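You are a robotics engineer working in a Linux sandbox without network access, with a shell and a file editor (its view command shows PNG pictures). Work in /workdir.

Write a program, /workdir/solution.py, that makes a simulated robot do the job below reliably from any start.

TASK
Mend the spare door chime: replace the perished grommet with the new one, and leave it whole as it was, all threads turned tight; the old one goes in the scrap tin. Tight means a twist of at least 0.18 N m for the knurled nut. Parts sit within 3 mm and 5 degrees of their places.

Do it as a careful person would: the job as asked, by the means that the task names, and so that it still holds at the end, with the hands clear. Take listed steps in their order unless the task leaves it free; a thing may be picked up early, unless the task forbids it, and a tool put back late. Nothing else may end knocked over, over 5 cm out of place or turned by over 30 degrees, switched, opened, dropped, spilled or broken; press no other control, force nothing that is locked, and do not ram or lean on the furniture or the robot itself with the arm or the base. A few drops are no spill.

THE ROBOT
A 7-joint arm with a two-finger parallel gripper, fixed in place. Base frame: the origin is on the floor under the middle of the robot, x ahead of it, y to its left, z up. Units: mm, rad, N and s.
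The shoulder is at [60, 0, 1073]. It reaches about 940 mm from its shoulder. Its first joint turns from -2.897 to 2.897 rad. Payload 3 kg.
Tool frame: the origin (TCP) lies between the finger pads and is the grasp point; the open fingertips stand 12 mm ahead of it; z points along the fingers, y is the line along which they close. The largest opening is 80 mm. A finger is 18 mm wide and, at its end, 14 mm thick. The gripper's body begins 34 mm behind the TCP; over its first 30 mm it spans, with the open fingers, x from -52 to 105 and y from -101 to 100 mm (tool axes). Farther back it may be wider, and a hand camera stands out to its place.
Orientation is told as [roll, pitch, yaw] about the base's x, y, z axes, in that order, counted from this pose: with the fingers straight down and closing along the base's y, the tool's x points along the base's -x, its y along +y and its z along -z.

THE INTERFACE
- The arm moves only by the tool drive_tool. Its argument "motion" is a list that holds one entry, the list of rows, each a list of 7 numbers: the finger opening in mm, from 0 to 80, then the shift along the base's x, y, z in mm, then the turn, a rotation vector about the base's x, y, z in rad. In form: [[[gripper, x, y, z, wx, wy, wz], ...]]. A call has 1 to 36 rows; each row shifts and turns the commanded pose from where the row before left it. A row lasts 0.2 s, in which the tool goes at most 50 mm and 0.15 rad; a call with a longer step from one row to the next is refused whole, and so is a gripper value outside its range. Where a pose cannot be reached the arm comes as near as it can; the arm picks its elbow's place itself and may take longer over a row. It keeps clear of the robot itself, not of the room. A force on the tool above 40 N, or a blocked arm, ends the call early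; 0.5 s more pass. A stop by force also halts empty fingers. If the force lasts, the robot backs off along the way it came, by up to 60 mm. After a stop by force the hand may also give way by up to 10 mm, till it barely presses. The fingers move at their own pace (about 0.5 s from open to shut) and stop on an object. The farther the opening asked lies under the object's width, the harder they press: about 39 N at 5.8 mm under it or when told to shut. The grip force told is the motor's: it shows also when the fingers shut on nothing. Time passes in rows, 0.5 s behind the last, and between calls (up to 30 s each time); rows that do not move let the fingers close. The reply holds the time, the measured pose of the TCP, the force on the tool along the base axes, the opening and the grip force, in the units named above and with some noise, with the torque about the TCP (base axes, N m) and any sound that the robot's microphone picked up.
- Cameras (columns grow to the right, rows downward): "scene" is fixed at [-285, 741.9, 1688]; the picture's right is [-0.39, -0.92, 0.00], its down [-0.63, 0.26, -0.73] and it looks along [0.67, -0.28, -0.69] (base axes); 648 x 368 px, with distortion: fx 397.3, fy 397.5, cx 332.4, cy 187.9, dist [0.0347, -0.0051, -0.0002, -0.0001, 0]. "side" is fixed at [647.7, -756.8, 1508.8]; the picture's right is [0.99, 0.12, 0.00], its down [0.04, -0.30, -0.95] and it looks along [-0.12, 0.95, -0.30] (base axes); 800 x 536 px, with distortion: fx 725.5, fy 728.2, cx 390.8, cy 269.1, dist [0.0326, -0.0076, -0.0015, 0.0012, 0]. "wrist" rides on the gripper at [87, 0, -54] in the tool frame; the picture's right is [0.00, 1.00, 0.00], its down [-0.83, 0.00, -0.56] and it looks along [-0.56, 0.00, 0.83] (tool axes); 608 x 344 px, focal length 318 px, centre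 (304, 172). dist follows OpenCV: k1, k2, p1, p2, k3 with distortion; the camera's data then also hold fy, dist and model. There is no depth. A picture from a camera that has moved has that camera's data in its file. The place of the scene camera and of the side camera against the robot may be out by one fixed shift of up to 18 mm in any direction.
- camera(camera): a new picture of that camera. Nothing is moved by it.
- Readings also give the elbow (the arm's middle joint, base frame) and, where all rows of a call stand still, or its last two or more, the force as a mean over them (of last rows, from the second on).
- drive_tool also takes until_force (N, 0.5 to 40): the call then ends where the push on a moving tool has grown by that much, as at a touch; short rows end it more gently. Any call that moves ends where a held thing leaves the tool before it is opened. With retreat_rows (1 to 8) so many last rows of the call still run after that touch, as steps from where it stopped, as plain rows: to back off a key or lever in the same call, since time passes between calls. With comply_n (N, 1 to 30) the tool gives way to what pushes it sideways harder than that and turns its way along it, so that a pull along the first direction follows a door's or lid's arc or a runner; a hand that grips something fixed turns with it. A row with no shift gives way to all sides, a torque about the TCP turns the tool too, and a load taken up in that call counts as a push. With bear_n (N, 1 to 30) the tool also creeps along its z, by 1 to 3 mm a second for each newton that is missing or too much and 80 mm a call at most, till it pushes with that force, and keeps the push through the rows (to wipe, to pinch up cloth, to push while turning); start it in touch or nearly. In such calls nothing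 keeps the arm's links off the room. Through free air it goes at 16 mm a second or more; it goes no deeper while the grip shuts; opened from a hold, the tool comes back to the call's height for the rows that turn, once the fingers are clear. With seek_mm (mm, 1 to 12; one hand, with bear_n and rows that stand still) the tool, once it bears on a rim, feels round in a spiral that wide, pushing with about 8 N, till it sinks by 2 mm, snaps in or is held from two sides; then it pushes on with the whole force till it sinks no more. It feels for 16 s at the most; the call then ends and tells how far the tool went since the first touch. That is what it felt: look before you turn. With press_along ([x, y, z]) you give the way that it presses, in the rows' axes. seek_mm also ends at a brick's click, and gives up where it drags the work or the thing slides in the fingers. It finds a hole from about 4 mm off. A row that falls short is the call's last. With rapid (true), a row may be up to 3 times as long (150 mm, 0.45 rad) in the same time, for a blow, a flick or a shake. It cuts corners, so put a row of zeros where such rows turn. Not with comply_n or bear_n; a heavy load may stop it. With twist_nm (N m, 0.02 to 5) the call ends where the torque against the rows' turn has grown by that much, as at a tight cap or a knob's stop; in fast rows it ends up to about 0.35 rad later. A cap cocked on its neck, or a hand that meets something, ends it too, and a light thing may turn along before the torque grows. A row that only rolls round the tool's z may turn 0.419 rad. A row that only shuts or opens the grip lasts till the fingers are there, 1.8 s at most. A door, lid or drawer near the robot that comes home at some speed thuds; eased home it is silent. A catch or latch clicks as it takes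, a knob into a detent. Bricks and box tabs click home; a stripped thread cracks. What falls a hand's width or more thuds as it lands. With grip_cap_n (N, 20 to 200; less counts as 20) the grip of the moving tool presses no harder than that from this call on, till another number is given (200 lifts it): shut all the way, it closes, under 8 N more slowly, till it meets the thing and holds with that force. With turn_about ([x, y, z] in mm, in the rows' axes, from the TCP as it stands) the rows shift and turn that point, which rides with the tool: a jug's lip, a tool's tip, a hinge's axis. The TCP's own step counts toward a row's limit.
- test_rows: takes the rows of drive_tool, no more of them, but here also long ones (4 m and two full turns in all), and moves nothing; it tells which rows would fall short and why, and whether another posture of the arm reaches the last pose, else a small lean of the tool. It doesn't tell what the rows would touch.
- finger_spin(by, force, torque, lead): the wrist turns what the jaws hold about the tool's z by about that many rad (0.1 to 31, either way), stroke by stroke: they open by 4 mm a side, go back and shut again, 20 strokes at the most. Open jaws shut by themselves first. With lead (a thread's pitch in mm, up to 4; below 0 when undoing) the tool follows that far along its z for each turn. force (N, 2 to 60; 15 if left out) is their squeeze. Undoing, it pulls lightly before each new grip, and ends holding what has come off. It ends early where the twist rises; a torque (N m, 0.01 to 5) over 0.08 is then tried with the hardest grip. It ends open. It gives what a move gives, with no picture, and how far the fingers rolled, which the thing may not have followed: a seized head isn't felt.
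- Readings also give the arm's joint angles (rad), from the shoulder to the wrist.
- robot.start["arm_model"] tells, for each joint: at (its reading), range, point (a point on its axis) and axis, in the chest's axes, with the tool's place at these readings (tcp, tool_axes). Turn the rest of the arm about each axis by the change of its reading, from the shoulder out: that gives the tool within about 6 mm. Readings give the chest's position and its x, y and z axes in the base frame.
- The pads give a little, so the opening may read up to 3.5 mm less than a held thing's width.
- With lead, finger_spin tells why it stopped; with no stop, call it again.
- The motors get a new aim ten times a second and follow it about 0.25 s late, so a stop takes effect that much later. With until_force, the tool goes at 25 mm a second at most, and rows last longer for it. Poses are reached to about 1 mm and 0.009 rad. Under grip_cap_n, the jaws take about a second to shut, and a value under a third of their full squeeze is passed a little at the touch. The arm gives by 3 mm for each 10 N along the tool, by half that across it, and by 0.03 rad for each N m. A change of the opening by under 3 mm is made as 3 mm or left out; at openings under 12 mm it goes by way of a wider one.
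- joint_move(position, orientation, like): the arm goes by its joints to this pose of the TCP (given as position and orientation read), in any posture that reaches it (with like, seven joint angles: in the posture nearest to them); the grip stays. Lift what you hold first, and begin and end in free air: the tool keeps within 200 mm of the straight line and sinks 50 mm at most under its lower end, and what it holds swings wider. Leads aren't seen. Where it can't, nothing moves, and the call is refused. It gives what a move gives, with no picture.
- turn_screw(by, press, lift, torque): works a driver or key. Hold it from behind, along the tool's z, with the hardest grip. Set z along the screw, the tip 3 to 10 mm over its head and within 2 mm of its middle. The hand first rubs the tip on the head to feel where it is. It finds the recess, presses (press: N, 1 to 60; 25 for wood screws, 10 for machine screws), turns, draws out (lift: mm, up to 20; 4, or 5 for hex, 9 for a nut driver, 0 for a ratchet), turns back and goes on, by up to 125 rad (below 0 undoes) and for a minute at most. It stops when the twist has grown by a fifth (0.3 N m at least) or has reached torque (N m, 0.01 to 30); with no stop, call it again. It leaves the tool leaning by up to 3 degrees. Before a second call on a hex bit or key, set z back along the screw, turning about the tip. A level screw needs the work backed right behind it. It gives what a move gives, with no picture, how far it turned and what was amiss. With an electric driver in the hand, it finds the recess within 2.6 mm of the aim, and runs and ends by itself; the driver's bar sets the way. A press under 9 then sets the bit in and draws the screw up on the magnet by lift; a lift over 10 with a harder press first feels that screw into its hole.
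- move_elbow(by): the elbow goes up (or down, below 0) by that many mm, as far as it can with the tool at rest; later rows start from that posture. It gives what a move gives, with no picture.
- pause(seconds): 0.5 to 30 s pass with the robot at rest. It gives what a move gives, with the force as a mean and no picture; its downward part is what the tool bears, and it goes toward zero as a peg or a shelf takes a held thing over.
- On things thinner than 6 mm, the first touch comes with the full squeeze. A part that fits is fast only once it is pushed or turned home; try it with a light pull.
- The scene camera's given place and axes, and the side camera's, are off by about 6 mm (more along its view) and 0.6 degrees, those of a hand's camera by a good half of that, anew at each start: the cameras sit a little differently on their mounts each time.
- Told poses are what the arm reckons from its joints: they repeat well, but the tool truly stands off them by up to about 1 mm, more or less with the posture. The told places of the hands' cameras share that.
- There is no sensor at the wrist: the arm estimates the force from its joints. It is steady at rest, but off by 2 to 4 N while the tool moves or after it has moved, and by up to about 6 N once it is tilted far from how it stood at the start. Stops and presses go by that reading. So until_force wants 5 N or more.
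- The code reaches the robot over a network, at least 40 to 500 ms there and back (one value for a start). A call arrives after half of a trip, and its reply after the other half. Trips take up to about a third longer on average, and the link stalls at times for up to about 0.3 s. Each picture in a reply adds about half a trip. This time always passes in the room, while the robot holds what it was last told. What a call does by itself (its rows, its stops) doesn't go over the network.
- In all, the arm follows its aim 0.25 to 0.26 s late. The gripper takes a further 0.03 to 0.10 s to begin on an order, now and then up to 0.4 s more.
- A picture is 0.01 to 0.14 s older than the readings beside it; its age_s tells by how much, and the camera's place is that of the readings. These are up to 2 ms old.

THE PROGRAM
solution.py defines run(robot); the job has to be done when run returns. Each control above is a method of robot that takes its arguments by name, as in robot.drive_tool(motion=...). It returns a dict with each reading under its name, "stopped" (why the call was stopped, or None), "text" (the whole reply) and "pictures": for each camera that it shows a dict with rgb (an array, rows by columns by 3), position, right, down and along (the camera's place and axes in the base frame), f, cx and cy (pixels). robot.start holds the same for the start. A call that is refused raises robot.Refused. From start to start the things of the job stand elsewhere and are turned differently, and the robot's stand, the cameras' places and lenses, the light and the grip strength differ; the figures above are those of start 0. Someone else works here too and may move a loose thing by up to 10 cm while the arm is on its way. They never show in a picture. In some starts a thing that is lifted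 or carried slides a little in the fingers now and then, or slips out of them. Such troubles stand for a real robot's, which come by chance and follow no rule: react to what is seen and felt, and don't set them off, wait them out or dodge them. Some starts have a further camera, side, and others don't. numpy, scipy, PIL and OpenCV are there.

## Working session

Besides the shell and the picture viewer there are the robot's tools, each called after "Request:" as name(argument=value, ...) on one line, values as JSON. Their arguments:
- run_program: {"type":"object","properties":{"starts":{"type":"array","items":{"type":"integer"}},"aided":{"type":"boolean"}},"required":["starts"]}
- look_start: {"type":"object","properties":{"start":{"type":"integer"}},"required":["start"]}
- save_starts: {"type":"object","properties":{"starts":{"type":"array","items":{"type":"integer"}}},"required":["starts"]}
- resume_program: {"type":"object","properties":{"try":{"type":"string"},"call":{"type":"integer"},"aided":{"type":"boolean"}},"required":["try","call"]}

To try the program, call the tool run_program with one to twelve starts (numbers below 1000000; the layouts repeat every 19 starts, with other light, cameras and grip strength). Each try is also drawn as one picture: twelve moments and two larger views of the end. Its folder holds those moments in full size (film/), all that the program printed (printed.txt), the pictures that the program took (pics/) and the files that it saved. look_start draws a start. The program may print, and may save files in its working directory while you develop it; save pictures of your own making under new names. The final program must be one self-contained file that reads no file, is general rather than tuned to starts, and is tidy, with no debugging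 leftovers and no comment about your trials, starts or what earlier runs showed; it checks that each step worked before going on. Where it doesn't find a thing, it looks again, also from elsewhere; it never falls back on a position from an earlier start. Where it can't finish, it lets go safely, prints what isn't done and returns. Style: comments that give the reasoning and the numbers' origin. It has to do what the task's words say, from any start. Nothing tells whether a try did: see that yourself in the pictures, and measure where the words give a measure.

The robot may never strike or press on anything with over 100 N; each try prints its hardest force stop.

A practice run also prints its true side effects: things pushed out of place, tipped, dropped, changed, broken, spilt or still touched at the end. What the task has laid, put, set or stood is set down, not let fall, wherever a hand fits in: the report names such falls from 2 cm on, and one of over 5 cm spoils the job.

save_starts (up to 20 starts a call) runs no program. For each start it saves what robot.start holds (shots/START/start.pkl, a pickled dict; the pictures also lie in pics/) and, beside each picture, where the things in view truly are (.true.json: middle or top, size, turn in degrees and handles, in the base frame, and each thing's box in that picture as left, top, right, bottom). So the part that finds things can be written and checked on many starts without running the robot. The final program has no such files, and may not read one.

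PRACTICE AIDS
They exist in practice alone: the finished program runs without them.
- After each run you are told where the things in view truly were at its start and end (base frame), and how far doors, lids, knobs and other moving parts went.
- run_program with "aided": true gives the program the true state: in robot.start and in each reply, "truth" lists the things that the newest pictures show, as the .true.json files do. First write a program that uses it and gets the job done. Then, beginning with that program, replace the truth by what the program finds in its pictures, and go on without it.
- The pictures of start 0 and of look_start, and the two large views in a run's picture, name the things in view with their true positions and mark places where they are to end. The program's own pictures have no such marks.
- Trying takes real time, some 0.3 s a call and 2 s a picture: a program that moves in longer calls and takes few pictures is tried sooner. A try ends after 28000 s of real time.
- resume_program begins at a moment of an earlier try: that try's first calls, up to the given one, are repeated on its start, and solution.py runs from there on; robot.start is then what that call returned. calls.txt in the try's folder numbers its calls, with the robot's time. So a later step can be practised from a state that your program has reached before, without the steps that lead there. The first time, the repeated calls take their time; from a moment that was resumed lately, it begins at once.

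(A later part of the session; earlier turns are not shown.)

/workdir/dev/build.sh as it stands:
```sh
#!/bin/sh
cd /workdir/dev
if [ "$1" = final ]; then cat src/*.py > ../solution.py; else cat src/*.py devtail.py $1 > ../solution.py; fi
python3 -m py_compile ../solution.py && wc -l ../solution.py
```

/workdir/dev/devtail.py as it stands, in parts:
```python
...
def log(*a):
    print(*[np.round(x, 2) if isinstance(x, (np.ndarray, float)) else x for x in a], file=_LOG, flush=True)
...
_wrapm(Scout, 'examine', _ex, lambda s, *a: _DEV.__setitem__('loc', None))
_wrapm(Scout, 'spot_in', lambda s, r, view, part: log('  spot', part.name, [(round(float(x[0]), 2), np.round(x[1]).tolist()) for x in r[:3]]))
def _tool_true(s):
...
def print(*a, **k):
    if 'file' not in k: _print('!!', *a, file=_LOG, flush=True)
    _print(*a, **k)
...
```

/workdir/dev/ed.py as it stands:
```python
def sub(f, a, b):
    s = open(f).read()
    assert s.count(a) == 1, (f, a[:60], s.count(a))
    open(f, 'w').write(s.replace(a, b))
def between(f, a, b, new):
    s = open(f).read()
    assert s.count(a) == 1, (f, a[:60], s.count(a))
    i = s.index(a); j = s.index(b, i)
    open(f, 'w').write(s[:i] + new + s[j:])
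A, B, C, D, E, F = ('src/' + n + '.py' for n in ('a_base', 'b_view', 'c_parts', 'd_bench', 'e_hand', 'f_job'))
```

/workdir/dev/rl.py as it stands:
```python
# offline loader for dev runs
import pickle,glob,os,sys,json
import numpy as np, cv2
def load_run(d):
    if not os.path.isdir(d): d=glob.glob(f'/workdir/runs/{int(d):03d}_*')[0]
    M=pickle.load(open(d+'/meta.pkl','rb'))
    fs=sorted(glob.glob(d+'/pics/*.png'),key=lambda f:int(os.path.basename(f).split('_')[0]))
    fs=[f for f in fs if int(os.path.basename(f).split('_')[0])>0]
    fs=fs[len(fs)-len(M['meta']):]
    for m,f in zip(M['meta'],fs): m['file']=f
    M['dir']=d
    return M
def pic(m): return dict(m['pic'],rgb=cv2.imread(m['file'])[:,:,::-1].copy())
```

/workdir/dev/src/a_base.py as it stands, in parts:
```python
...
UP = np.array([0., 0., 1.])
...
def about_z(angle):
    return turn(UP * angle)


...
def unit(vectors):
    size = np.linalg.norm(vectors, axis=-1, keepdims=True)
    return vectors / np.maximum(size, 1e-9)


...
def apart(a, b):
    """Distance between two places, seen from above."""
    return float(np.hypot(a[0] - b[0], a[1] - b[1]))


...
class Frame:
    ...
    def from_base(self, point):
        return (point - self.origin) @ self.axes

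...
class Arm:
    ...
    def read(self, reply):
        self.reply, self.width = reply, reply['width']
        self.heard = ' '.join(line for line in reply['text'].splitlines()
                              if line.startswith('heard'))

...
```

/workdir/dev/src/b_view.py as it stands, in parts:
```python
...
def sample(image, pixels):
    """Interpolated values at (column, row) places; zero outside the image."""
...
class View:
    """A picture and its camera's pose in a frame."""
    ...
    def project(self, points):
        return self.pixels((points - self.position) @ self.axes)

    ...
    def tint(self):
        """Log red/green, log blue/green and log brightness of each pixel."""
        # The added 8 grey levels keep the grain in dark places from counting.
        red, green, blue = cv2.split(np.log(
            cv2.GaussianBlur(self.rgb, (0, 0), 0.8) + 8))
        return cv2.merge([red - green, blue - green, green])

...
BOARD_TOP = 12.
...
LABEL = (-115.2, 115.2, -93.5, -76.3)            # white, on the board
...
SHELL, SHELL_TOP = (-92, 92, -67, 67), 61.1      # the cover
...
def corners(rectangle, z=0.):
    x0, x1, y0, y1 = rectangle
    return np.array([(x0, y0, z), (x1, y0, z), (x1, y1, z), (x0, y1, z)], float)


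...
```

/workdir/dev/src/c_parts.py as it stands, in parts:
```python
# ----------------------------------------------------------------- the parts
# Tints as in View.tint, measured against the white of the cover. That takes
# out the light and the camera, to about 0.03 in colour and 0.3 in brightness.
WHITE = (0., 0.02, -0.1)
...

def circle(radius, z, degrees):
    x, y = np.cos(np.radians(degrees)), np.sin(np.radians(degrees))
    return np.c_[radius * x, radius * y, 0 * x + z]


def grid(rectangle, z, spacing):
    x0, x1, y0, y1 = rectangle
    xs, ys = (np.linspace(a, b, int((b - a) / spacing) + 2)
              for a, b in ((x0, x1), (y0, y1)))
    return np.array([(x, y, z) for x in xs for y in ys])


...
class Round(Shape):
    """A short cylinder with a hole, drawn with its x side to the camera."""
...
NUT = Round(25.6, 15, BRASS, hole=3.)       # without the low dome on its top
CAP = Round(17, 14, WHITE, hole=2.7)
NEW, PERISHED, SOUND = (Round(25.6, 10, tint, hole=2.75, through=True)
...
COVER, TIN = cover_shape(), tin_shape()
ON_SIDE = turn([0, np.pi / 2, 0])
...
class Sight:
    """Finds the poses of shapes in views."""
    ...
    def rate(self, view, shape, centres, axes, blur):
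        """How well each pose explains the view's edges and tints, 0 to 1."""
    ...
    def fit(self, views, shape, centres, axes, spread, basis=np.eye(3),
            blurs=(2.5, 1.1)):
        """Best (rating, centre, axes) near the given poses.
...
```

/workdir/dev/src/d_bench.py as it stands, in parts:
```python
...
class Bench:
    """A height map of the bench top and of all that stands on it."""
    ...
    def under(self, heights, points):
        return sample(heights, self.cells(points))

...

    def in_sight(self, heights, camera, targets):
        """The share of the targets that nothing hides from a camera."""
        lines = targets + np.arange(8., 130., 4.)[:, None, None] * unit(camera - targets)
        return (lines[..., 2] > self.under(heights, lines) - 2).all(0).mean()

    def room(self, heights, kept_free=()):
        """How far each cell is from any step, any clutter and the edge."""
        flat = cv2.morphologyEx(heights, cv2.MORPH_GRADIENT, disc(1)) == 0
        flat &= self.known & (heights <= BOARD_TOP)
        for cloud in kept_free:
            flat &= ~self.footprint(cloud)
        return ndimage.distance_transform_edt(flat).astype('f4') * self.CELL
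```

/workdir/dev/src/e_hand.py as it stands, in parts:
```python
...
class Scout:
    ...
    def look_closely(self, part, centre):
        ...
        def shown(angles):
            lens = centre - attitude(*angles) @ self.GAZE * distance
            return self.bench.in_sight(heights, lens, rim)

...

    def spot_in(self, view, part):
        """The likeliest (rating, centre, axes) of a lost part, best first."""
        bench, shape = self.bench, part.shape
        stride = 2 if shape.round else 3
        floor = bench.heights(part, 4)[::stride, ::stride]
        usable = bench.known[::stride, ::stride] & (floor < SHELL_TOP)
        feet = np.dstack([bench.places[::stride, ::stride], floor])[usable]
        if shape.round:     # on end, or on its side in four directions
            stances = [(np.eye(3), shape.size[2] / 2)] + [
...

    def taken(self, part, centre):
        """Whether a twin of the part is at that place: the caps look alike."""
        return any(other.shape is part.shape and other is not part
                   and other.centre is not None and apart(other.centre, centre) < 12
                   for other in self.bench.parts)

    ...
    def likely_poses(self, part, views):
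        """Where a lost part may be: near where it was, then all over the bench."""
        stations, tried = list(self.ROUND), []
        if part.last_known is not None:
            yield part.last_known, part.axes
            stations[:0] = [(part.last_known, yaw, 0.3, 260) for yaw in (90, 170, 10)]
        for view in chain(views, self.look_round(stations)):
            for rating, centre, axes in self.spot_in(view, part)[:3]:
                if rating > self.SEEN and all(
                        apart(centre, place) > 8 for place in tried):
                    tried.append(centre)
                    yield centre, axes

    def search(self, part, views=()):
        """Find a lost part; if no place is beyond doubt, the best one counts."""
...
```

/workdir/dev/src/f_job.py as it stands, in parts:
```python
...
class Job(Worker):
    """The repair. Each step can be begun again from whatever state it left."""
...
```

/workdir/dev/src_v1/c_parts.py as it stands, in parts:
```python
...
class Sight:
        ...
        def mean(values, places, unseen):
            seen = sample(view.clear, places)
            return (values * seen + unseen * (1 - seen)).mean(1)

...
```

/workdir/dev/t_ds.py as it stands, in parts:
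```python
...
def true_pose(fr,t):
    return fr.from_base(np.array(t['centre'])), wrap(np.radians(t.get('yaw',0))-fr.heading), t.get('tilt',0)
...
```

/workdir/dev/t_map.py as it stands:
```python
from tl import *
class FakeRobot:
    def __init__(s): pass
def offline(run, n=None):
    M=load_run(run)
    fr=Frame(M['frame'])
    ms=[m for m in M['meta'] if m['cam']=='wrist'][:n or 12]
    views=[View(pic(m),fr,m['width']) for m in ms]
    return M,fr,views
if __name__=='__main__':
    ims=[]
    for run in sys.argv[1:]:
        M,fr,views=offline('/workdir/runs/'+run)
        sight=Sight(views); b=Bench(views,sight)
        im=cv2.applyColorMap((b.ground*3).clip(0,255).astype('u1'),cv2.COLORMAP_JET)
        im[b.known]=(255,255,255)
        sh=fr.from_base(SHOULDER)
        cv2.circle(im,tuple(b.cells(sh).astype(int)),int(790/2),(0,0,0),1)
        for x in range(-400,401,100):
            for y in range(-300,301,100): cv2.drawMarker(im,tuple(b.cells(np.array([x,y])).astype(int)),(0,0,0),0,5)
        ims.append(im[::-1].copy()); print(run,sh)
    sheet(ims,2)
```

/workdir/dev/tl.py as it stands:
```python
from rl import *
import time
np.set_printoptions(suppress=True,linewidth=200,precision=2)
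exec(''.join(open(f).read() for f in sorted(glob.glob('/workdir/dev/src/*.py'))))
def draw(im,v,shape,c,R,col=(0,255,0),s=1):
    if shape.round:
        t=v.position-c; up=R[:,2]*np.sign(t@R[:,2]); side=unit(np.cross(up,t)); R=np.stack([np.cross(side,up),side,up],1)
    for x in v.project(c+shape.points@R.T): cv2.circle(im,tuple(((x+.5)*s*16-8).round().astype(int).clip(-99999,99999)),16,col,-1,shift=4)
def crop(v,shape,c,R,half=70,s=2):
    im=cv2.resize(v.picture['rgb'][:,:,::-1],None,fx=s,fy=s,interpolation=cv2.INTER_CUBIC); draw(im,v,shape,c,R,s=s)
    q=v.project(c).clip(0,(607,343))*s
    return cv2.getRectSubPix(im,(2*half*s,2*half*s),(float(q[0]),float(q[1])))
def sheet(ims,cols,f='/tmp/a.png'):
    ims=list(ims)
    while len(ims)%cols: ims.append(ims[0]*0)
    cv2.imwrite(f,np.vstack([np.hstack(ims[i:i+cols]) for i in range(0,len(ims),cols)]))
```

```bash
cd /workdir; ls; d=$(ls -d */029_start14* | head -1); echo $d; ls $d; grep -n -E '^(==|!!|  spot|  examine)' $d/log.txt | cut -c1-170 | sed -n '30,75p'
```

```text
__pycache__
dev
pics
runs
shots
solution.py
start0
runs/029_start14
calls.txt
film
film.png
log.txt
meta.pkl
pics
printed.txt
solution.py
475:  examine keeper cap False rating 0.32 [ 0.24 64.44 -3.96] lean 0 0 yaw -125 true-est [ 37.2 -22.8  50. ] tilt 0 yaw 0
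483:  spot keeper cap [(0.68, [-111.0, -87.0, 23.0]), (0.67, [22.0, -87.0, 21.0]), (0.66, [-63.0, -87.0, 22.0])]
499:  examine keeper cap False rating 0.65 [-105.76  -85.4    12.09] lean 70 0 yaw -125 true-est [-45.3 -42.2  -5. ] tilt 0 yaw 0
515:  examine keeper cap False rating 0.61 [ 28.37 -85.3   12.13] lean 68 0 yaw -125 true-est [35.4  6.1  7.9] tilt 87 yaw 105
531:  examine keeper cap False rating 0.64 [-49.56 -84.91  10.53] lean 68 0 yaw -125 true-est [ 11.4 127.2  35.5] tilt 0 yaw 0
537:  spot keeper cap [(0.72, [102.0, -88.0, 22.0]), (0.69, [-101.0, -88.0, 23.0]), (0.67, [-4.0, -88.0, 21.0])]
543:  spot keeper cap [(0.78, [29.0, 54.0, 31.0]), (0.71, [109.0, -88.0, 22.0]), (0.68, [-48.0, -88.0, 21.0])]
559:  examine keeper cap False rating 0.64 [38.08 41.87 45.94] lean 0 0 yaw -125 true-est [-0.6 -0.2  0.1] tilt 0 yaw 0
575:  examine keeper cap False rating 0.64 [-49.36 -85.38  11.87] lean 67 0 yaw -125 true-est [113.2   6.1   8.2] tilt 87 yaw 105
581:  spot keeper cap [(0.64, [109.0, -85.0, 20.0]), (0.63, [45.0, -85.0, 22.0]), (0.62, [6.0, -85.0, 22.0])]
587:  spot keeper cap [(0.66, [-98.0, -85.0, 21.0]), (0.66, [-52.0, -85.0, 23.0]), (0.62, [13.0, -85.0, 22.0])]
588:!! pull the second keeper cap off: the keeper cap is nowhere to be seen
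604:  examine keeper cap False rating 0.58 [105.75 -85.07  11.98] lean 90 0 yaw -125 true-est [-41.9   5.8   8.1] tilt 87 yaw 105
610:  spot keeper cap [(0.78, [-46.0, 54.0, 31.0]), (0.71, [105.0, -88.0, 23.0]), (0.69, [-96.0, -88.0, 22.0])]
626:  examine keeper cap False rating 0.7 [-38.06  41.82  45.9 ] lean 0 0 yaw -125 true-est [-0.1  0.4  0.1] tilt 0 yaw 0
642:  examine keeper cap False rating 0.65 [106.26 -85.03  11.68] lean 68 0 yaw -125 true-est [-42.5   5.8   8.4] tilt 87 yaw 105
658:  examine keeper cap False rating 0.63 [-106.28  -84.63   10.57] lean 69 0 yaw -125 true-est [-44.8 -43.   -3.5] tilt 0 yaw 0
664:  spot keeper cap [(0.7, [106.0, -86.0, 22.0]), (0.65, [41.0, -86.0, 21.0]), (0.61, [168.0, -39.0, 57.0])]
680:  examine keeper cap False rating 0.61 [ 41.86 -84.78  12.13] lean 71 0 yaw -125 true-est [21.9  5.5  7.9] tilt 87 yaw 105
696:  examine keeper cap False rating 0.5 [161.31 -32.23  47.01] lean 90 0 yaw -125 true []
702:  spot keeper cap [(0.69, [103.0, -86.0, 22.0]), (0.65, [13.0, -86.0, 21.0]), (0.64, [32.0, -86.0, 23.0])]
718:  examine keeper cap False rating 0.59 [ 14.71 -84.88  11.56] lean 70 0 yaw -125 true-est [49.1  5.6  8.5] tilt 87 yaw 105
734:  examine keeper cap False rating 0.61 [ 27.91 -84.98  12.01] lean 72 0 yaw -125 true-est [35.9  5.7  8. ] tilt 87 yaw 105
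740:  spot keeper cap [(0.65, [-17.0, 72.0, 23.0]), (0.64, [-5.0, 92.0, 7.0]), (0.6, [-110.0, -90.0, 19.0])]
756:  examine keeper cap False rating 0.33 [-6.87 63.14 12.91] lean 90 0 yaw -125 true-est [-31.3 -20.9  33.1] tilt 0 yaw 0
772:  examine keeper cap False rating 0.32 [-18.76  76.31 -23.85] lean 90 0 yaw -125 true-est [-19.4 -34.1  69.9] tilt 0 yaw 0
788:  examine keeper cap False rating 0.65 [-105.62  -85.45   12.22] lean 67 0 yaw -125 true-est [-45.5 -42.1  -5.2] tilt 0 yaw 0
794:  spot keeper cap [(0.68, [-109.0, -86.0, 21.0]), (0.66, [-8.0, -88.0, 31.0]), (0.65, [83.0, -87.0, 23.0])]
810:  examine keeper cap False rating 0.57 [ -2.05 -86.22  16.77] lean 90 0 yaw -125 true-est [65.9  7.   3.3] tilt 87 yaw 105
826:  examine keeper cap False rating 0.58 [106.09 -86.06  12.98] lean 90 0 yaw -125 true-est [-42.3   6.8   7.1] tilt 87 yaw 105
832:  spot keeper cap [(0.72, [102.0, -87.0, 21.0]), (0.7, [-102.0, -87.0, 21.0]), (0.68, [41.0, -88.0, 22.0])]
838:  spot keeper cap [(0.79, [28.0, 55.0, 30.0]), (0.72, [108.0, -88.0, 21.0]), (0.67, [41.0, -88.0, 21.0])]
854:  examine keeper cap False rating 0.63 [38.09 41.85 45.73] lean 0 0 yaw -125 true-est [-0.6 -0.2  0.3] tilt 0 yaw 0
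860:  spot keeper cap [(0.64, [108.0, -85.0, 19.0]), (0.62, [261.0, -40.0, 54.0]), (0.61, [261.0, -14.0, 55.0])]
876:  examine keeper cap False rating 0.48 [261.59 -47.43  45.35] lean 90 0 yaw -125 true []
892:  examine keeper cap False rating 0.47 [261.49 -11.31  45.47] lean 90 0 yaw -125 true []
898:  spot keeper cap [(0.63, [-98.0, -85.0, 22.0]), (0.62, [13.0, -85.0, 22.0]), (0.58, [140.0, -1.0, 55.0])]
914:  examine keeper cap False rating 0.47 [141.97  -3.39  44.42] lean 90 0 yaw -125 true []
915:!! pull the second keeper cap off: the keeper cap is nowhere to be seen
931:  examine keeper cap False rating 0.66 [106.14 -84.78  11.4 ] lean 65 0 yaw -125 true-est [-42.3   5.5   8.6] tilt 87 yaw 105
937:  spot keeper cap [(0.76, [-46.0, 55.0, 31.0]), (0.71, [105.0, -88.0, 22.0]), (0.7, [-97.0, -88.0, 22.0])]
953:  examine keeper cap False rating 0.67 [-38.07  41.91  45.67] lean 0 0 yaw -125 true-est [-0.1  0.3  0.4] tilt 0 yaw 0
969:  examine keeper cap False rating 0.65 [106.21 -84.87  11.5 ] lean 69 0 yaw -125 true-est [-42.4   5.6   8.5] tilt 87 yaw 105
985:  examine keeper cap False rating 0.65 [-105.9   -85.06   10.9 ] lean 68 0 yaw -125 true-est [-45.2 -42.5  -3.9] tilt 0 yaw 0
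991:  spot keeper cap [(0.69, [107.0, -87.0, 23.0]), (0.65, [40.0, -86.0, 21.0]), (0.63, [84.0, -86.0, 22.0])]
1007:  examine keeper cap False rating 0.62 [ 37.15 -85.1   11.59] lean 69 0 yaw -125 true-est [26.7  5.9  8.4] tilt 87 yaw 105
```

```bash
cd /workdir/dev && cat t_ds.py | head -50; cat t_cap.py | head -60
```

```text
# dataset of (view, true centre, true axes) per kind from aided runs
from tl import *
from t_map import offline
def true_pose(fr,t):
    return fr.from_base(np.array(t['centre'])), wrap(np.radians(t.get('yaw',0))-fr.heading), t.get('tilt',0)
def dataset(runs,name,maxd=260,every=1):
    out=[]
    for run in runs:
        M,fr,views=offline('/workdir/runs/'+run); sight=Sight(views)
        # the frame's offset against the truth, from things fixed in the chime
        offs=[]
        for m in M['meta']:
            for t in m['truth'] or []:
                if t['name'] in('grommet','short tone bar'):
                    c=fr.from_base(np.array(t['centre'])); 
                    nom=np.array([0,42,36.]) if t['name']!='grommet' else np.array([np.sign(c[0])*(46 if c[1]<0 else 38),42*np.sign(c[1]),27.5])
                    offs.append(tuple((c-nom).round(2)))
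        off=np.mean(list(set(offs)),0) if offs else np.zeros(3)
        k=0
        for m in M['meta'][1:]:
            if m['cam']!='wrist' or 'held' in m: continue
            v=None
            for t in m['truth'] or []:
                if t['name']!=name: continue
                c,yaw,tilt=true_pose(fr,t); c=c-off*(1,1,0)
                v=v or View(pic(m),fr,m['width'])
                d=np.linalg.norm(c-v.position); q=v.project(c)
                if d<maxd and 150<q[0]<458 and 40<q[1]<330 and sample(v.clear,q[None])[0]>.9:
                    k+=1
                    if k%every==0: out.append(dict(view=v,sight=sight,c=c,yaw=yaw,tilt=tilt,d=d,run=run,n=m['n']))
    return out
RUNS=[os.path.basename(d) for d in sorted(glob.glob('/workdir/runs/023_*'))]
if __name__=='__main__':
    ims=[]
    for name,shape,maxd,half,s in (('keeper cap',CAP,125,40,4),('new grommet',NEW,125,53,3),('scrap tin',TIN,260,160,1)):
        D=[d for d in dataset(RUNS[:3],name,maxd) if d['tilt'] in(0,180)]
        for d in D[::max(1,len(D)//4)][:4]:
            ims.append(cv2.resize(crop(d['view'],shape,d['c'],about_z(d['yaw']),half,s),(320,320)))
    sheet(ims,4)
from t_ex import *
import pickle,sys
runs=sorted(os.path.basename(d) for d in glob.glob('/workdir/runs/02[78]_*') if os.path.isdir(d+'/pics'))
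def data(name):
    out=[]
    for run in runs:
        seen=[]
        for e in exams(run):
            t=e['true']
            if e['name']!=name or t is None or np.linalg.norm(t[0]-e['fit'][1])>4: continue
            if any(np.allclose(t[0],k,atol=1.5) for k in seen): continue
            if t[2]<5 and sum(o['true'][2]<5 and o['run']==run for o in out)>=1: continue
            seen.append(t[0]); e.pop('next'); out.append(e)
    return out
if __name__=='__main__':
    D=data('keeper cap'); print(len(D),[e['true'][2] for e in D])
    for d,h,b,hole in [(16.5,14,1.5,3.2),(16.5,14,1.,3.2),(17,14,1.,3.2),(17,14,1.,2.7),(17,14,1.5,2.7),(17,14.5,1.,2.7)]:
        S=Round(d,h,WHITE,hole=hole,bevel=b); R={0:[],1:[],2:[]}
        for e in D:
            _,c,A=e['fit']; k=int(round(e['true'][2]/90)); sp=np.array([1.5,1.5,1.5,.06,.06,.06])
            f=sorted([e['sight'].fit(e['views'],S,c,a,sp) for a in (A,A*(1,-1,-1))],key=lambda f:-f[0])
            ok=1 if k==1 else (f[0][2][2,2]>0)==(k==0)
            R[k].append((f[0][0],f[0][0]-f[1][0],(e['true'][0]-f[0][1])[2],ok))
        print(d,h,b,hole,*[np.mean(R[k],0).round(3) for k in R if R[k]],flush=True)
```

```bash
cd /workdir/dev && python3 - <<'EOF'
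from ed import *
between(D, '''    def in_sight(self, heights, camera, targets):''', '''    def room(''', '''    def in_sight(self, heights, camera, targets):
        """For each target, whether nothing hides it from a camera."""
        lines = targets + np.arange(8., 130., 4.)[:, None, None] * unit(camera - targets)
        return (lines[..., 2] > self.under(heights, lines) - 2).all(0)

    def whites(self, view):
        """1 where a view shows the label or the cover."""
        mask = np.zeros_like(view.clear)
        for cloud in [corners(LABEL, BOARD_TOP)] + [
                part.body for part in self.parts
                if part.shape is COVER and part.centre is not None]:
            pixels = view.project(cloud).clip(-1e4, 1e4).astype(np.int32)
            cv2.fillConvexPoly(mask, cv2.convexHull(pixels), 1.)
        return mask

''')
sub(E, "return self.bench.in_sight(heights, lens, rim)", "return self.bench.in_sight(heights, lens, rim).mean()")
between(E, '''    def spot_in(self, view, part):''', '''    def taken(''', '''    def seeds_in(self, view, part):
        """Poses all over the bench that suit a lost part, the likeliest first."""
        bench, shape = self.bench, part.shape
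        stride = 2 if shape.round else 3
        heights = bench.heights(part)
        floor = bench.heights(part, 4)[::stride, ::stride]
        usable = bench.known[::stride, ::stride] & (floor < SHELL_TOP)
        feet = np.dstack([bench.places[::stride, ::stride], floor])[usable]
        if shape.round:     # on end, or on its side in four directions
            stances = [(np.eye(3), shape.size[2] / 2)] + [
                (about_z(yaw) @ ON_SIDE, shape.size[0] / 2)
                for yaw in np.arange(4) * np.pi / 4]
        else:
            stances = [(about_z(yaw), shape.size[2] / 2)
                       for yaw in np.arange(24) * np.pi / 24]
        like = view.clear * self.sight.like(view, shape.tint)
        # Any stretch of the label, or of the cover's rim, passes for a cap.
        doubt = 0.25 * (shape is CAP) * bench.whites(view)
        seeds = []
        for axes, rise in stances:
            centres = feet + UP * rise
            probes = shape.inside[::len(shape.inside) // 4] @ axes.T
            centres = centres[sample(like, view.project(
                centres[:, None] + probes)).mean(1) > 0.25]
            if len(centres):
                rating = (
                    self.sight.rate(view, shape, centres,
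                                    np.tile(axes, (len(centres), 1, 1)), 2.5)
                    * bench.in_sight(heights, view.position, centres + UP * rise)
                    - sample(doubt, view.project(centres)))
                seeds += [(rating[i], centres[i], axes)
                          for i in np.argsort(-rating)[:60]]
        return [seed[1:] for seed in sorted(seeds, key=lambda seed: -seed[0])]

    def spot_in(self, view, part, tried):
        """Up to three (centre, axes) for a lost part, away from places tried."""
        shape, places, found = part.shape, [], []
        spread = ((2, 2, 0.5, 0.15, 0.15, 0) if shape.round
                  else (3, 3, 0.5, 0, 0, 0.05))
        for centre, axes in self.seeds_in(view, part):
            if len(places) < 5 and not self.taken(part, centre) and all(
                    apart(centre, place) > shape.size[1] for place in places) and all(
                    apart(centre, place) > 8 for place in tried):
                rating, centre, axes = self.sight.fit([view], shape, centre, axes, spread)
                places.append(centre)
                if rating > self.SEEN:
                    found.append((centre, axes))
        return found[:3]

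''')
sub(E, '''            for rating, centre, axes in self.spot_in(view, part)[:3]:
                if rating > self.SEEN and all(
                        apart(centre, place) > 8 for place in tried):
                    tried.append(centre)
                    yield centre, axes
''', '''            for centre, axes in self.spot_in(view, part, tried):
                tried.append(centre)
                yield centre, axes
''')
sub('devtail.py', '''lambda s, r, view, part: log('  spot', part.name, [(round(float(x[0]), 2), np.round(x[1]).tolist()) for x in r[:3]]))''', '''lambda s, r, view, part, tried: log('  spot', part.name, [np.round(x[0]).tolist() for x in r[:3]]))''')
EOF
./build.sh; cat t_map.py | head -30; cat tl.py | head -20
sed -n '1,600p' ../runs/029_start14/log.txt | grep -E '^(==|!!|  still|  examine)' | cut -c1-150 | head -34 | tail -22
```

```text
2019 ../solution.py
from tl import *
class FakeRobot:
    def __init__(s): pass
def offline(run, n=None):
    M=load_run(run)
    fr=Frame(M['frame'])
    ms=[m for m in M['meta'] if m['cam']=='wrist'][:n or 12]
    views=[View(pic(m),fr,m['width']) for m in ms]
    return M,fr,views
if __name__=='__main__':
    ims=[]
    for run in sys.argv[1:]:
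        M,fr,views=offline('/workdir/runs/'+run)
        sight=Sight(views); b=Bench(views,sight)
        im=cv2.applyColorMap((b.ground*3).clip(0,255).astype('u1'),cv2.COLORMAP_JET)
        im[b.known]=(255,255,255)
        sh=fr.from_base(SHOULDER)
        cv2.circle(im,tuple(b.cells(sh).astype(int)),int(790/2),(0,0,0),1)
        for x in range(-400,401,100):
            for y in range(-300,301,100): cv2.drawMarker(im,tuple(b.cells(np.array([x,y])).astype(int)),(0,0,0),0,5)
        ims.append(im[::-1].copy()); print(run,sh)
    sheet(ims,2)
from rl import *
import time
np.set_printoptions(suppress=True,linewidth=200,precision=2)
exec(''.join(open(f).read() for f in sorted(glob.glob('/workdir/dev/src/*.py'))))
def draw(im,v,shape,c,R,col=(0,255,0),s=1):
    if shape.round:
        t=v.position-c; up=R[:,2]*np.sign(t@R[:,2]); side=unit(np.cross(up,t)); R=np.stack([np.cross(side,up),side,up],1)
    for x in v.project(c+shape.points@R.T): cv2.circle(im,tuple(((x+.5)*s*16-8).round().astype(int).clip(-99999,99999)),16,col,-1,shift=4)
def crop(v,shape,c,R,half=70,s=2):
    im=cv2.resize(v.picture['rgb'][:,:,::-1],None,fx=s,fy=s,interpolation=cv2.INTER_CUBIC); draw(im,v,shape,c,R,s=s)
    q=v.project(c).clip(0,(607,343))*s
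    return cv2.getRectSubPix(im,(2*half*s,2*half*s),(float(q[0]),float(q[1])))
def sheet(ims,cols,f='/tmp/a.png'):
    ims=list(ims)
    while len(ims)%cols: ims.append(ims[0]*0)
    cv2.imwrite(f,np.vstack([np.hstack(ims[i:i+cols]) for i in range(0,len(ims),cols)]))
  still new grommet True rating 0.83 [-24.14 -97.8   17.1 ] true-est [-0.4  0.8 -0.1] tilt 0 yaw 142
  still knurled nut True rating 0.73 [-168.02 -107.52    7.5 ] true-est [-0.1 -0.3  1.5] tilt 0 yaw -173
  still cover True rating 0.66 [-0.13 -0.43 45.  ] true-est [0.2 0.3 0. ] tilt 0 yaw 0
  still cover True rating 0.54 [-0.45  0.18 45.  ] true-est [ 0.5 -0.3  0. ] tilt 0 yaw 0
  still cover True rating 0.66 [202.05 -35.65  30.  ] true-est [-0.4 -0.3  0. ] tilt 0 yaw -90
== find the perished grommet call 147 cpu 26
== pull the first keeper cap off call 155 cpu 26
  still keeper cap True rating 0.75 [-45.69 -42.56  46.  ] true-est [-0.2  0.7  0. ] tilt 0 yaw 0
  still keeper cap True rating 0.67 [-46.03 -42.87  46.  ] true-est [0.2 1.  0. ] tilt 0 yaw 0
!! pull the first keeper cap off: the keeper cap slipped out of the fingers
  examine keeper cap True rating 0.75 [-151.22 -127.82    6.91] lean 0 0 yaw -25 true-est [0.1 0.2 0.1] tilt 0 yaw 0
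== pull the second keeper cap off call 183 cpu 31
  still keeper cap True rating 0.75 [ 46.13 -42.6   46.  ] true-est [-0.1  0.8  0. ] tilt 0 yaw 0
  still keeper cap True rating 0.6 [ 45.95 -42.6   46.  ] true-est [0.1 0.8 0. ] tilt 0 yaw 0
!! pull the second keeper cap off: the keeper cap slipped out of the fingers
  examine keeper cap False rating 0.58 [105.7  -85.7   11.79] lean 90 0 yaw -125 true-est [-41.9   6.5   8.3] tilt 87 yaw 105
  examine keeper cap False rating 0.69 [-38.11  41.83  45.86] lean 0 0 yaw -125 true-est [-0.1  0.4  0.2] tilt 0 yaw 0
  examine keeper cap False rating 0.66 [105.96 -84.88  11.32] lean 69 0 yaw -125 true-est [-42.2   5.6   8.7] tilt 87 yaw 105
  examine keeper cap False rating 0.65 [-105.53  -84.95   10.74] lean 70 0 yaw -125 true-est [-45.6 -42.6  -3.7] tilt 0 yaw 0
  examine keeper cap False rating 0.61 [ 28.38 -84.66  10.22] lean 70 0 yaw -125 true-est [35.4  5.4  9.8] tilt 87 yaw 105
  examine keeper cap False rating 0.49 [169.07 -16.89  46.66] lean 90 0 yaw -125 true []
  examine keeper cap False rating 0.62 [ 28.16 -85.35  12.45] lean 68 0 yaw -125 true-est [35.6  6.1  7.6] tilt 87 yaw 105
```

```bash
cd /workdir/dev && cat > t_spot.py <<'EOF'
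from t_ex import *
import re
run='029_start14'
M,fr,views=offline('/workdir/runs/'+run)
j=Job.__new__(Job); Arm0=Arm
class A:
    def __init__(s,r): pass
Arm=A
Job.__init__(j,None)
j.sight=Sight(views); j.bench=Bench(views,j.sight)
j.bench.parts=[j.tin,j.new,j.nut,j.cover]+[p for b,g,c in j.stacks for p in (b,*g,*c)]
j.cover.centre=np.array([202,-35.6,30.]); j.cover.axes=about_z(-np.pi/2)
j.nut.centre=np.array([-168,-107.5,7.5]); j.new.centre=np.array([-24,-98,17.])
c1,c2=j.stacks[0][2]; c1.centre=np.array([-151,-128,7.]); c2.centre=None
L=open('/workdir/runs/'+run+'/log.txt').read().splitlines()
ns=[int(L[i-1].split()[1]) for i,l in enumerate(L) if l.startswith('  spot keeper') and 'camera' in L[i-1]]
for m in [m for m in M['meta'] if m['n'] in ns][:18]:
    v=View(pic(m),fr,m['width']); t=time.time()
    r=j.spot_in(v,c2,[])
    print(m['n'],v.project(np.array([63.8,-79.2,20])).round(),[np.round(x[0]).tolist() for x in r],round(time.time()-t,1))
EOF
python3 t_spot.py
```

```text
Traceback (most recent call last):
  File "/workdir/dev/t_spot.py", line 9, in <module>
    Job.__init__(j,None)
    ~~~~~~~~~~~~^^^^^^^^
  File "<string>", line 1517, in __init__
  File "<string>", line 1218, in __init__
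  File "<string>", line 976, in __init__
  File "<string>", line 124, in __init__
AttributeError: 'NoneType' object has no attribute 'start'
```

```bash
cd /workdir/dev && sed -i 's/^Arm=A$/import tl; tl.Arm=A/' t_spot.py && python3 t_spot.py
```

```text
215 [336. 157.] [[-46.0, 54.0, 32.0], [87.0, -41.0, 31.0], [-73.0, -68.0, 30.0]] 0.8
255 [283. 169.] [[43.0, -65.0, 33.0], [31.0, 17.0, 32.0], [-12.0, -65.0, 31.0]] 0.8
283 [336. 103.] [[84.0, -65.0, 31.0], [42.0, -65.0, 32.0], [-1.0, -65.0, 31.0]] 0.9
299 [ 37. 154.] [[-2.0, 98.0, 7.0], [-15.0, 76.0, 22.0], [81.0, 93.0, 8.0]] 0.8
344 [237. 279.] [[-52.0, -65.0, 30.0], [5.0, -66.0, 32.0], [-46.0, -65.0, 30.0]] 0.7
384 [248. 160.] [[40.0, 12.0, 32.0], [-73.0, -60.0, 33.0], [-37.0, -67.0, 32.0]] 0.9
388 [461. 148.] [[-53.0, 56.0, 29.0], [28.0, 55.0, 31.0], [-67.0, -68.0, 30.0]] 0.8
416 [335. 213.] [[93.0, -63.0, 31.0], [15.0, -63.0, 32.0], [45.0, -63.0, 32.0]] 0.7
420 [329. -17.] [[-75.0, -61.0, 32.0], [-41.0, -63.0, 33.0], [44.0, -63.0, 31.0]] 0.7
436 [337. 160.] [[-47.0, 56.0, 31.0], [87.0, -41.0, 32.0], [-73.0, -68.0, 30.0]] 0.8
476 [285. 171.] [[46.0, -65.0, 31.0], [-9.0, -66.0, 31.0], [30.0, 18.0, 31.0]] 0.8
504 [336. 102.] [[84.0, -65.0, 31.0], [42.0, -65.0, 32.0], [-0.0, -65.0, 32.0]] 0.8
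532 [ 40. 156.] [[-3.0, 98.0, 8.0], [-16.0, 73.0, 22.0], [82.0, 94.0, 8.0]] 0.7
572 [240. 278.] [[-50.0, -65.0, 31.0], [8.0, -66.0, 30.0], [-47.0, -66.0, 32.0]] 0.7
600 [249. 161.] [[40.0, 14.0, 30.0], [-42.0, -20.0, 32.0], [82.0, -68.0, 31.0]] 0.9
604 [463. 147.] [[-51.0, 54.0, 31.0], [29.0, 53.0, 32.0], [-66.0, -68.0, 31.0]] 0.9
620 [336. 213.] [[-134.0, -126.0, 20.0], [48.0, -63.0, 32.0], [14.0, -63.0, 31.0]] 0.8
648 [329. -16.] [[-74.0, -64.0, 31.0], [43.0, -64.0, 32.0], [-40.0, -64.0, 33.0]] 0.8
```

```bash
cd /workdir/dev && cat > t_spot2.py <<'EOF'
exec(open('t_spot.py').read().split('for m in [m')[0])
V={m['n']:View(pic(m),fr,m['width']) for m in M['meta'] if m['n'] in ns[:18]}
bench,shape=j.bench,CAP
heights=bench.heights(c2)
true=np.array([63.8,-79.2,20])
def seeds(views,margin,doubtw):
    floor=bench.heights(c2,margin)[::2,::2]
    usable=bench.known[::2,::2]&(floor<SHELL_TOP)
    feet=np.dstack([bench.places[::2,::2],floor])[usable]
    st=[(np.eye(3),7)]+[(about_z(y)@ON_SIDE,8.5) for y in np.arange(4)*np.pi/4]
    out=[]
    for axes,rise in st:
        cs=feet+UP*rise
        probes=shape.inside[::len(shape.inside)//4]@axes.T
        v=views[-1]
        cs=cs[sample(v.clear*j.sight.like(v,WHITE),v.project(cs[:,None]+probes)).mean(1)>.25]
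        R=np.array([j.sight.rate(v,shape,cs,np.tile(axes,(len(cs),1,1)),2.5)-doubtw*sample(bench.whites(v),v.project(cs)) for v in views])
        W=np.array([sample(v.clear,v.project(cs))*bench.in_sight(heights,v.position,cs+UP*3) for v in views])
        r=((R*W).sum(0)+.3*.7)/(W.sum(0)+.7)
        out+=[(r[i],cs[i],axes) for i in np.argsort(-r)[:200]]
    out.sort(key=lambda s:-s[0]); res=[]
    for s in out:
        if all(apart(s[1],o[1])>17 for o in res): res.append(s)
        if len(res)>30: break
    return res
for grp in [(215,255,283),(215,255,283,344,384),(344,384,388,416)]:
  for margin,dw in ((4,0),(4,.1),(0,0)):
    res=seeds([V[n] for n in grp],margin,dw)
    k=[i for i,s in enumerate(res) if apart(s[1],true)<9]
    print(grp,margin,dw,'rank',k,[round(float(res[i][0]),2) for i in k],[(round(float(s[0]),2),s[1].round().astype(int).tolist()) for s in res[:4]])
    f=[j.sight.fit([V[n] for n in grp[:3]],shape,s[1],s[2],(2,2,.5,.15,.15,.15)) for s in res[:10]]
    print('     ',[(round(float(s[0]),2),s[1].round().astype(int).tolist()) for s in sorted(f,key=lambda s:-s[0])[:4]])
sheet([V[n].picture['rgb'][:,:,::-1] for n in (215,255,283,384)],2)
EOF
python3 t_spot2.py
```

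```text
(215, 255, 283) 4 0 rank [18] [0.45] [(0.57, [104, -88, 21]), (0.55, [44, 32, 60]), (0.52, [32, -88, 21]), (0.51, [12, -88, 21])]
      [(0.66, [105, -86, 19]), (0.64, [33, -86, 20]), (0.62, [13, -86, 19]), (0.62, [41, 35, 57])]
(215, 255, 283) 4 0.1 rank [28] [0.37] [(0.55, [44, 32, 60]), (0.49, [104, -88, 21]), (0.47, [36, -64, 30]), (0.47, [88, -40, 30])]
      [(0.66, [105, -86, 19]), (0.64, [33, -86, 20]), (0.62, [13, -86, 19]), (0.61, [41, 35, 57])]
(215, 255, 283) 0 0 rank [18] [0.45] [(0.57, [104, -88, 21]), (0.52, [32, -88, 21]), (0.51, [12, -88, 21]), (0.5, [84, -88, 21])]
      [(0.66, [105, -86, 19]), (0.64, [33, -86, 20]), (0.63, [16, -86, 20]), (0.62, [41, 35, 57])]
(215, 255, 283, 344, 384) 4 0 rank [30] [0.43] [(0.56, [-100, -88, 21]), (0.54, [-72, -88, 21]), (0.54, [32, -88, 21]), (0.54, [12, -88, 21])]
      [(0.66, [105, -86, 19]), (0.64, [33, -86, 20]), (0.63, [16, -86, 21]), (0.6, [82, -86, 19])]
(215, 255, 283, 344, 384) 4 0.1 rank [] [] [(0.47, [-100, -88, 21]), (0.47, [-148, -128, 21]), (0.46, [36, -64, 30]), (0.46, [-72, -88, 21])]
      [(0.66, [105, -86, 18]), (0.64, [32, -86, 19]), (0.63, [12, -86, 18]), (0.61, [82, -86, 19])]
(215, 255, 283, 344, 384) 0 0 rank [30] [0.43] [(0.56, [-100, -88, 21]), (0.54, [-72, -88, 21]), (0.54, [32, -88, 21]), (0.54, [12, -88, 21])]
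      [(0.66, [105, -86, 19]), (0.64, [32, -86, 19]), (0.63, [16, -86, 20]), (0.61, [82, -86, 18])]
(344, 384, 388, 416) 4 0 rank [7] [0.45] [(0.57, [48, 36, 60]), (0.53, [4, -88, 21]), (0.52, [24, -88, 21]), (0.51, [84, -88, 21])]
      [(0.63, [90, -86, 18]), (0.63, [90, -86, 19]), (0.63, [31, -87, 20]), (0.63, [24, -87, 19])]
(344, 384, 388, 416) 4 0.1 rank [16] [0.37] [(0.57, [48, 36, 60]), (0.47, [-148, -128, 21]), (0.45, [4, -88, 21]), (0.44, [8, -64, 30])]
      [(0.63, [24, -86, 19]), (0.63, [86, -87, 21]), (0.62, [2, -87, 21]), (0.54, [-148, -128, 18])]
(344, 384, 388, 416) 0 0 rank [7] [0.45] [(0.53, [4, -88, 21]), (0.52, [24, -88, 21]), (0.51, [84, -88, 21]), (0.51, [44, 36, 60])]
      [(0.63, [24, -87, 19]), (0.63, [90, -87, 20]), (0.63, [86, -87, 21]), (0.62, [2, -87, 21])]
```

View /tmp/a.png

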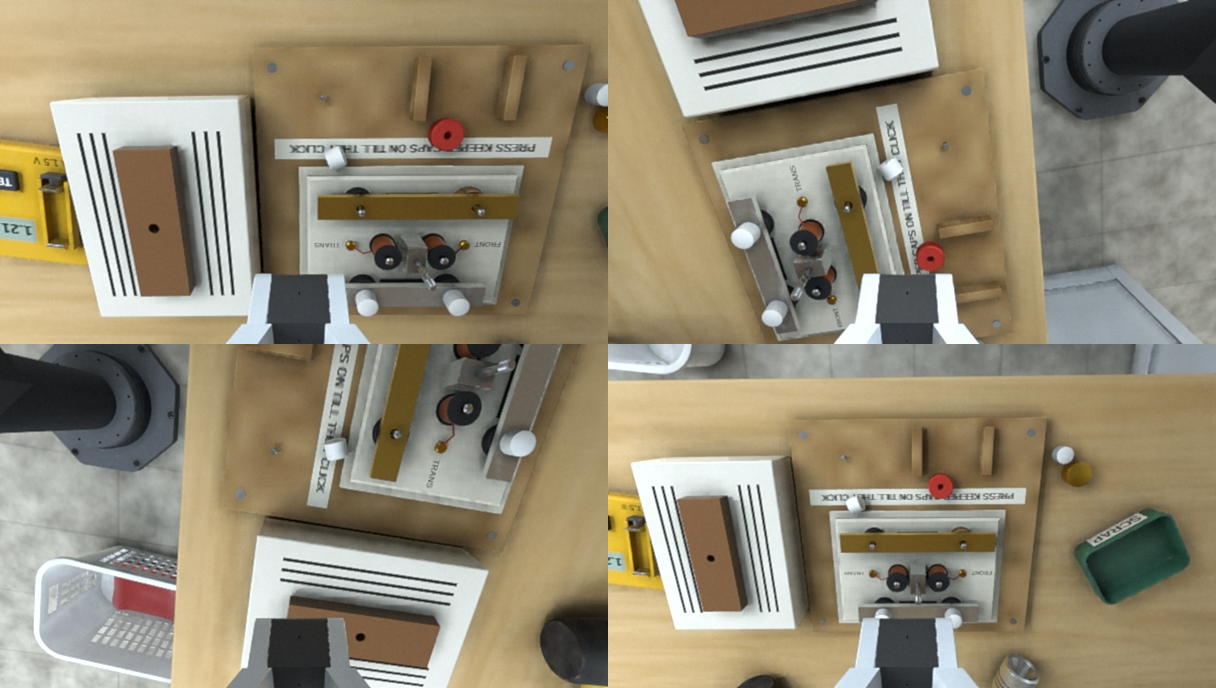

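```bash
cd /workdir/dev && cat > t_white.py <<'EOF'
from t_ex import *
runs=sorted(os.path.basename(d) for d in glob.glob('/workdir/runs/02[789]_*') if os.path.isdir(d+'/pics'))
for run in runs:
    M,fr,views=offline('/workdir/runs/'+run); sight=Sight(views)
    L=open('/workdir/runs/'+run+'/log.txt').read()
    import re
    n0=int(re.search(r'== find the perished grommet call (\d+)',L).group(1))
    ms=[m for m in M['meta'] if m['n']>n0][:2]
    out=[]
    for pts in (np.vstack([circle(4,53,np.arange(0,360,30))+(x,y,0) for x,y in((46,-42),(-46,-42))]), grid((-110,110,-92,-78),12,3), np.vstack([grid((-80,80,-61,-58),22,3),grid((60,84,-20,20),22,3),grid((-84,-60,-20,20),22,3)])):
        T=[]
        for m in ms:
            v=View(pic(m),fr,m['width']); p=v.project(pts); T.append((sample(v.tint,p)-sight.white)[sample(v.clear,p)>.9])
        T=np.vstack(T); T=T[T[:,2]>=np.median(T[:,2])]
        out.append(np.median(T,0))
    print(run,*out,'white',np.exp(sight.white[2]).round())
EOF
python3 t_white.py
```

```text
027_start11 [-0.02  0.05  0.12] [nan nan nan] [ 0.01 -0.02 -0.05] white 191.0
027_start3 [0.02 0.06 0.07] [nan nan nan] [ 0.01 -0.02  0.  ] white 245.0
027_start5 [-0.02  0.06  0.11] [nan nan nan] [ 0.01 -0.02 -0.06] white 227.0
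027_start8 [-0.02  0.04  0.1 ] [nan nan nan] [ 0.01 -0.03 -0.08] white 173.0
028_start0 [-0.02  0.05  0.17] [nan nan nan] [ 0.01 -0.02  0.01] white 181.0
028_start1 [-0.02  0.05  0.09] [-0.   -0.02 -0.1 ] [ 0.01 -0.02 -0.07] white 194.0
028_start13 [-0.02  0.05  0.16] [-0.   -0.01  0.09] [ 0.01 -0.02 -0.02] white 187.0
028_start16 [-0.02  0.05  0.16] [nan nan nan] [ 0.01 -0.02  0.01] white 178.0
028_start18 [-0.02  0.05  0.14] [nan nan nan] [ 0.01 -0.03 -0.05] white 190.0
028_start9 [-0.02  0.04  0.13] [-0.   -0.01  0.06] [ 0.01 -0.02 -0.04] white 185.0
029_start10 [-0.02  0.05  0.13] [nan nan nan] [ 0.01 -0.02 -0.03] white 210.0
029_start14 [-0.01  0.05  0.15] [nan nan nan] [ 0.01 -0.02 -0.01] white 204.0
029_start15 [-0.02  0.05  0.1 ] [nan nan nan] [ 0.01 -0.02 -0.06] white 178.0
029_start17 [-0.02  0.05  0.18] [nan nan nan] [ 0.01 -0.02  0.03] white 199.0
029_start4 [-0.02  0.05  0.13] [-0.   -0.01  0.07] [ 0.01 -0.02 -0.04] white 194.0
029_start6 [-0.02  0.05  0.09] [nan nan nan] [ 0.01 -0.02 -0.09] white 189.0
numpy/_core/fromnumeric.py:3860: RuntimeWarning: Mean of empty slice.
  return _methods._mean(a, axis=axis, dtype=dtype,
numpy/_core/_methods.py:144: RuntimeWarning: invalid value encountered in divide
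  ret = ret.dtype.type(ret / rcount)
numpy/_core/_methods.py:136: RuntimeWarning: invalid value encountered in divide
  ret = um.true_divide(
```

```bash
cd /workdir/dev && cat > t_spot3.py <<'EOF'
exec(open('t_spot.py').read().split('for m in [m')[0])
V={m['n']:View(pic(m),fr,m['width']) for m in M['meta'] if m['n'] in ns[:18]}
ims=[]
for n in (215,255,283,384):
    v=V[n]; t=v.tint-j.sight.white
    off=(t-np.float32((-.02,.055,0.)))/np.float32((.035,.035,.5))
    ims.append((np.exp(-.5*(off**2).sum(-1))*255*v.clear).astype('u1'))
sheet(ims,2)
EOF
python3 t_spot3.py
```

```text
(no output)
```

View /tmp/a.png

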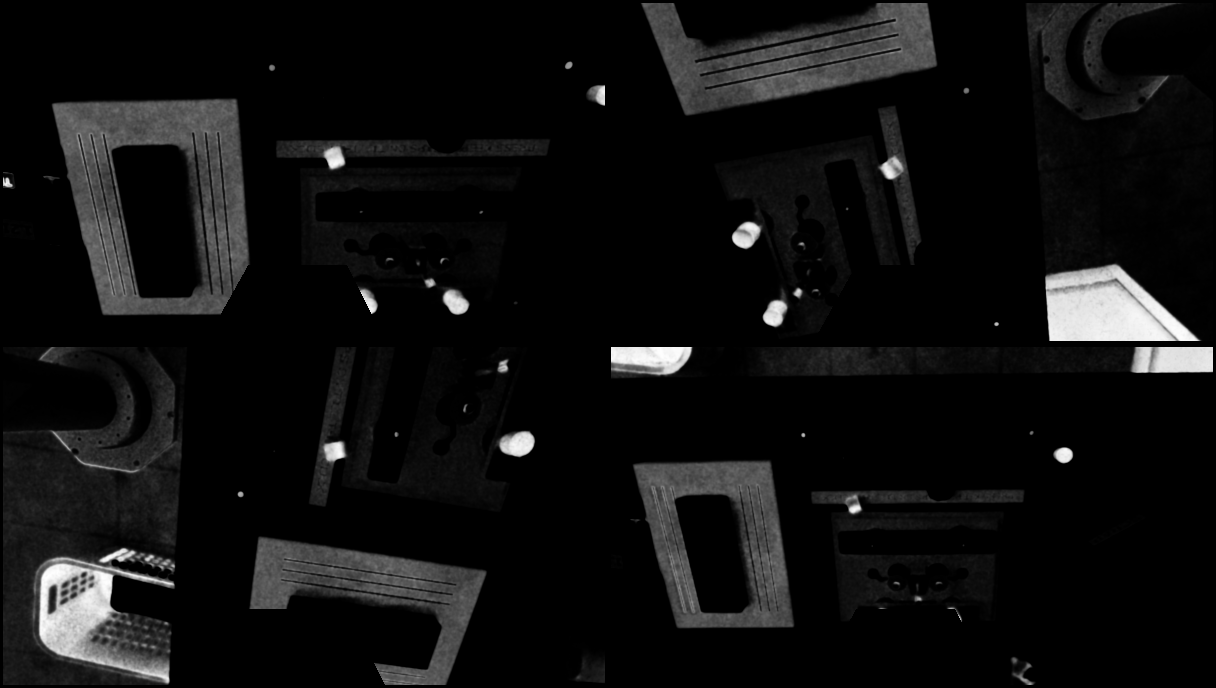

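```bash
cd /workdir/dev && python3 - <<'EOF'
from ed import *
between(C, '''# Tints as in View.tint''', '''def circle(''', '''# Tints as in View.tint, measured against the white of the cover, which takes
# out the light and the camera. The fourth number is how far the colour varies
# with shade and gloss; the brightness varies by some 0.7 for all.

WHITE = (0., 0.02, -0.1, 0.065)
BLUISH_WHITE = (-0.02, 0.055, -0.1, 0.04)   # the label and the plate are warmer
WOOD = (0.17, -0.29, -0.3, 0.127)
BRASS = (0.27, -1.04, -0.8, 0.275)
STEEL = (0., 0.03, -0.5, 0.065)
RED = (1.05, -0.13, -1.25, 0.27)
TAN = (0.23, -0.32, -0.75, 0.14)
BLACK = (0., 0.1, -1.3, 0.08)
GREEN = (-0.39, -0.13, -0.95, 0.14)


def likeness(tints, tint):
    """From 0 to 1: how much the tints look like the given one."""
    off = (tints - np.float32(tint[:3])) / np.float32((tint[3], tint[3], 0.7))
    return np.exp(-0.5 * (off ** 2).sum(-1))


''')
sub(C, "CAP = Round(17, 14, WHITE, hole=2.7)", "CAP = Round(17, 14, BLUISH_WHITE, hole=2.7)")
EOF
cat > t_cap4.py <<'EOF'
from t_ex import *
runs=sorted(os.path.basename(d) for d in glob.glob('/workdir/runs/02[789]_*') if os.path.isdir(d+'/pics'))
T=[WHITE,(-0.02,0.055,-0.1,0.04),(-0.02,0.055,-0.1,0.033),(-0.02,0.07,-0.1,0.04),(-0.025,0.08,-0.1,0.045)]
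S=[Round(17,14,t,hole=2.7) for t in T]
R={'true':[],'ghost':[],'near':[]}
for run in runs:
    M,fr,views=offline('/workdir/runs/'+run); sight=Sight(views); ms=M['meta']; k=0; rr=[]
    for i,m in enumerate(ms):
        if 'examined' not in m or m['examined'][4] is None or m['examined'][0]!='keeper cap': continue
        name,c,a,ok,f=m['examined']; grp=[m]
        for d in (1,2):
            p=ms[i-d]
            if 'examined' in p or 'held' in p or p['cam']!='wrist' or abs(np.linalg.norm(fr.from_base(p['pic']['position'])-c)-157)>14: break
            grp.append(p)
        TT=[true_pose(fr,t)[0] for p in grp for t in p['truth'] or [] if t['name']==name]
        kind='true' if any(np.linalg.norm(t-f[1])<4 for t in TT) else 'ghost'
        if kind=='ghost':
            k+=1
            if f[0]<.48 or k>25: continue
        vs=[View(pic(p),fr,p['width']) for p in grp]
        R[kind].append([np.mean([sight.rate(v,s,f[1][None],f[2][None],1.1)[0] for v in vs]) for s in S])
        if kind=='true': rr.append(R[kind][-1])
    if rr: print(run,len(rr),np.min(rr,0),flush=True)
for k in ('true','ghost'):
    print(k,len(R[k])); print(np.percentile(R[k],[0,5,25,50,75,95,100],axis=0))
EOF
python3 t_cap4.py
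```

```text
027_start11 5 [0.67 0.61 0.6  0.58 0.57]
027_start3 6 [0.7  0.65 0.63 0.61 0.59]
027_start5 3 [0.74 0.71 0.7  0.67 0.65]
027_start8 3 [0.75 0.77 0.76 0.72 0.7 ]
028_start0 13 [0.61 0.63 0.63 0.59 0.57]
028_start1 19 [0.67 0.6  0.59 0.56 0.55]
028_start13 11 [0.71 0.65 0.63 0.6  0.58]
028_start16 6 [0.69 0.66 0.64 0.62 0.6 ]
028_start18 5 [0.7  0.67 0.66 0.63 0.61]
028_start9 5 [0.74 0.68 0.66 0.63 0.61]
029_start10 5 [0.66 0.68 0.67 0.65 0.63]
029_start14 33 [0.63 0.64 0.63 0.6  0.58]
029_start15 9 [0.73 0.68 0.67 0.63 0.61]
029_start17 6 [0.68 0.65 0.63 0.63 0.62]
029_start4 8 [0.61 0.6  0.59 0.57 0.55]
029_start6 21 [0.64 0.66 0.65 0.62 0.6 ]
true 158
[[0.61 0.6  0.59 0.56 0.55]
 [0.64 0.64 0.63 0.61 0.59]
 [0.7  0.67 0.66 0.63 0.61]
 [0.75 0.72 0.7  0.67 0.65]
 [0.78 0.75 0.75 0.72 0.69]
 [0.8  0.81 0.8  0.76 0.74]
 [0.83 0.82 0.81 0.78 0.75]]
ghost 110
[[0.44 0.26 0.24 0.24 0.25]
 [0.47 0.3  0.28 0.28 0.28]
 [0.57 0.38 0.34 0.34 0.34]
 [0.62 0.43 0.39 0.39 0.38]
 [0.65 0.45 0.41 0.41 0.4 ]
 [0.68 0.47 0.43 0.43 0.43]
 [0.75 0.7  0.68 0.65 0.63]]
```

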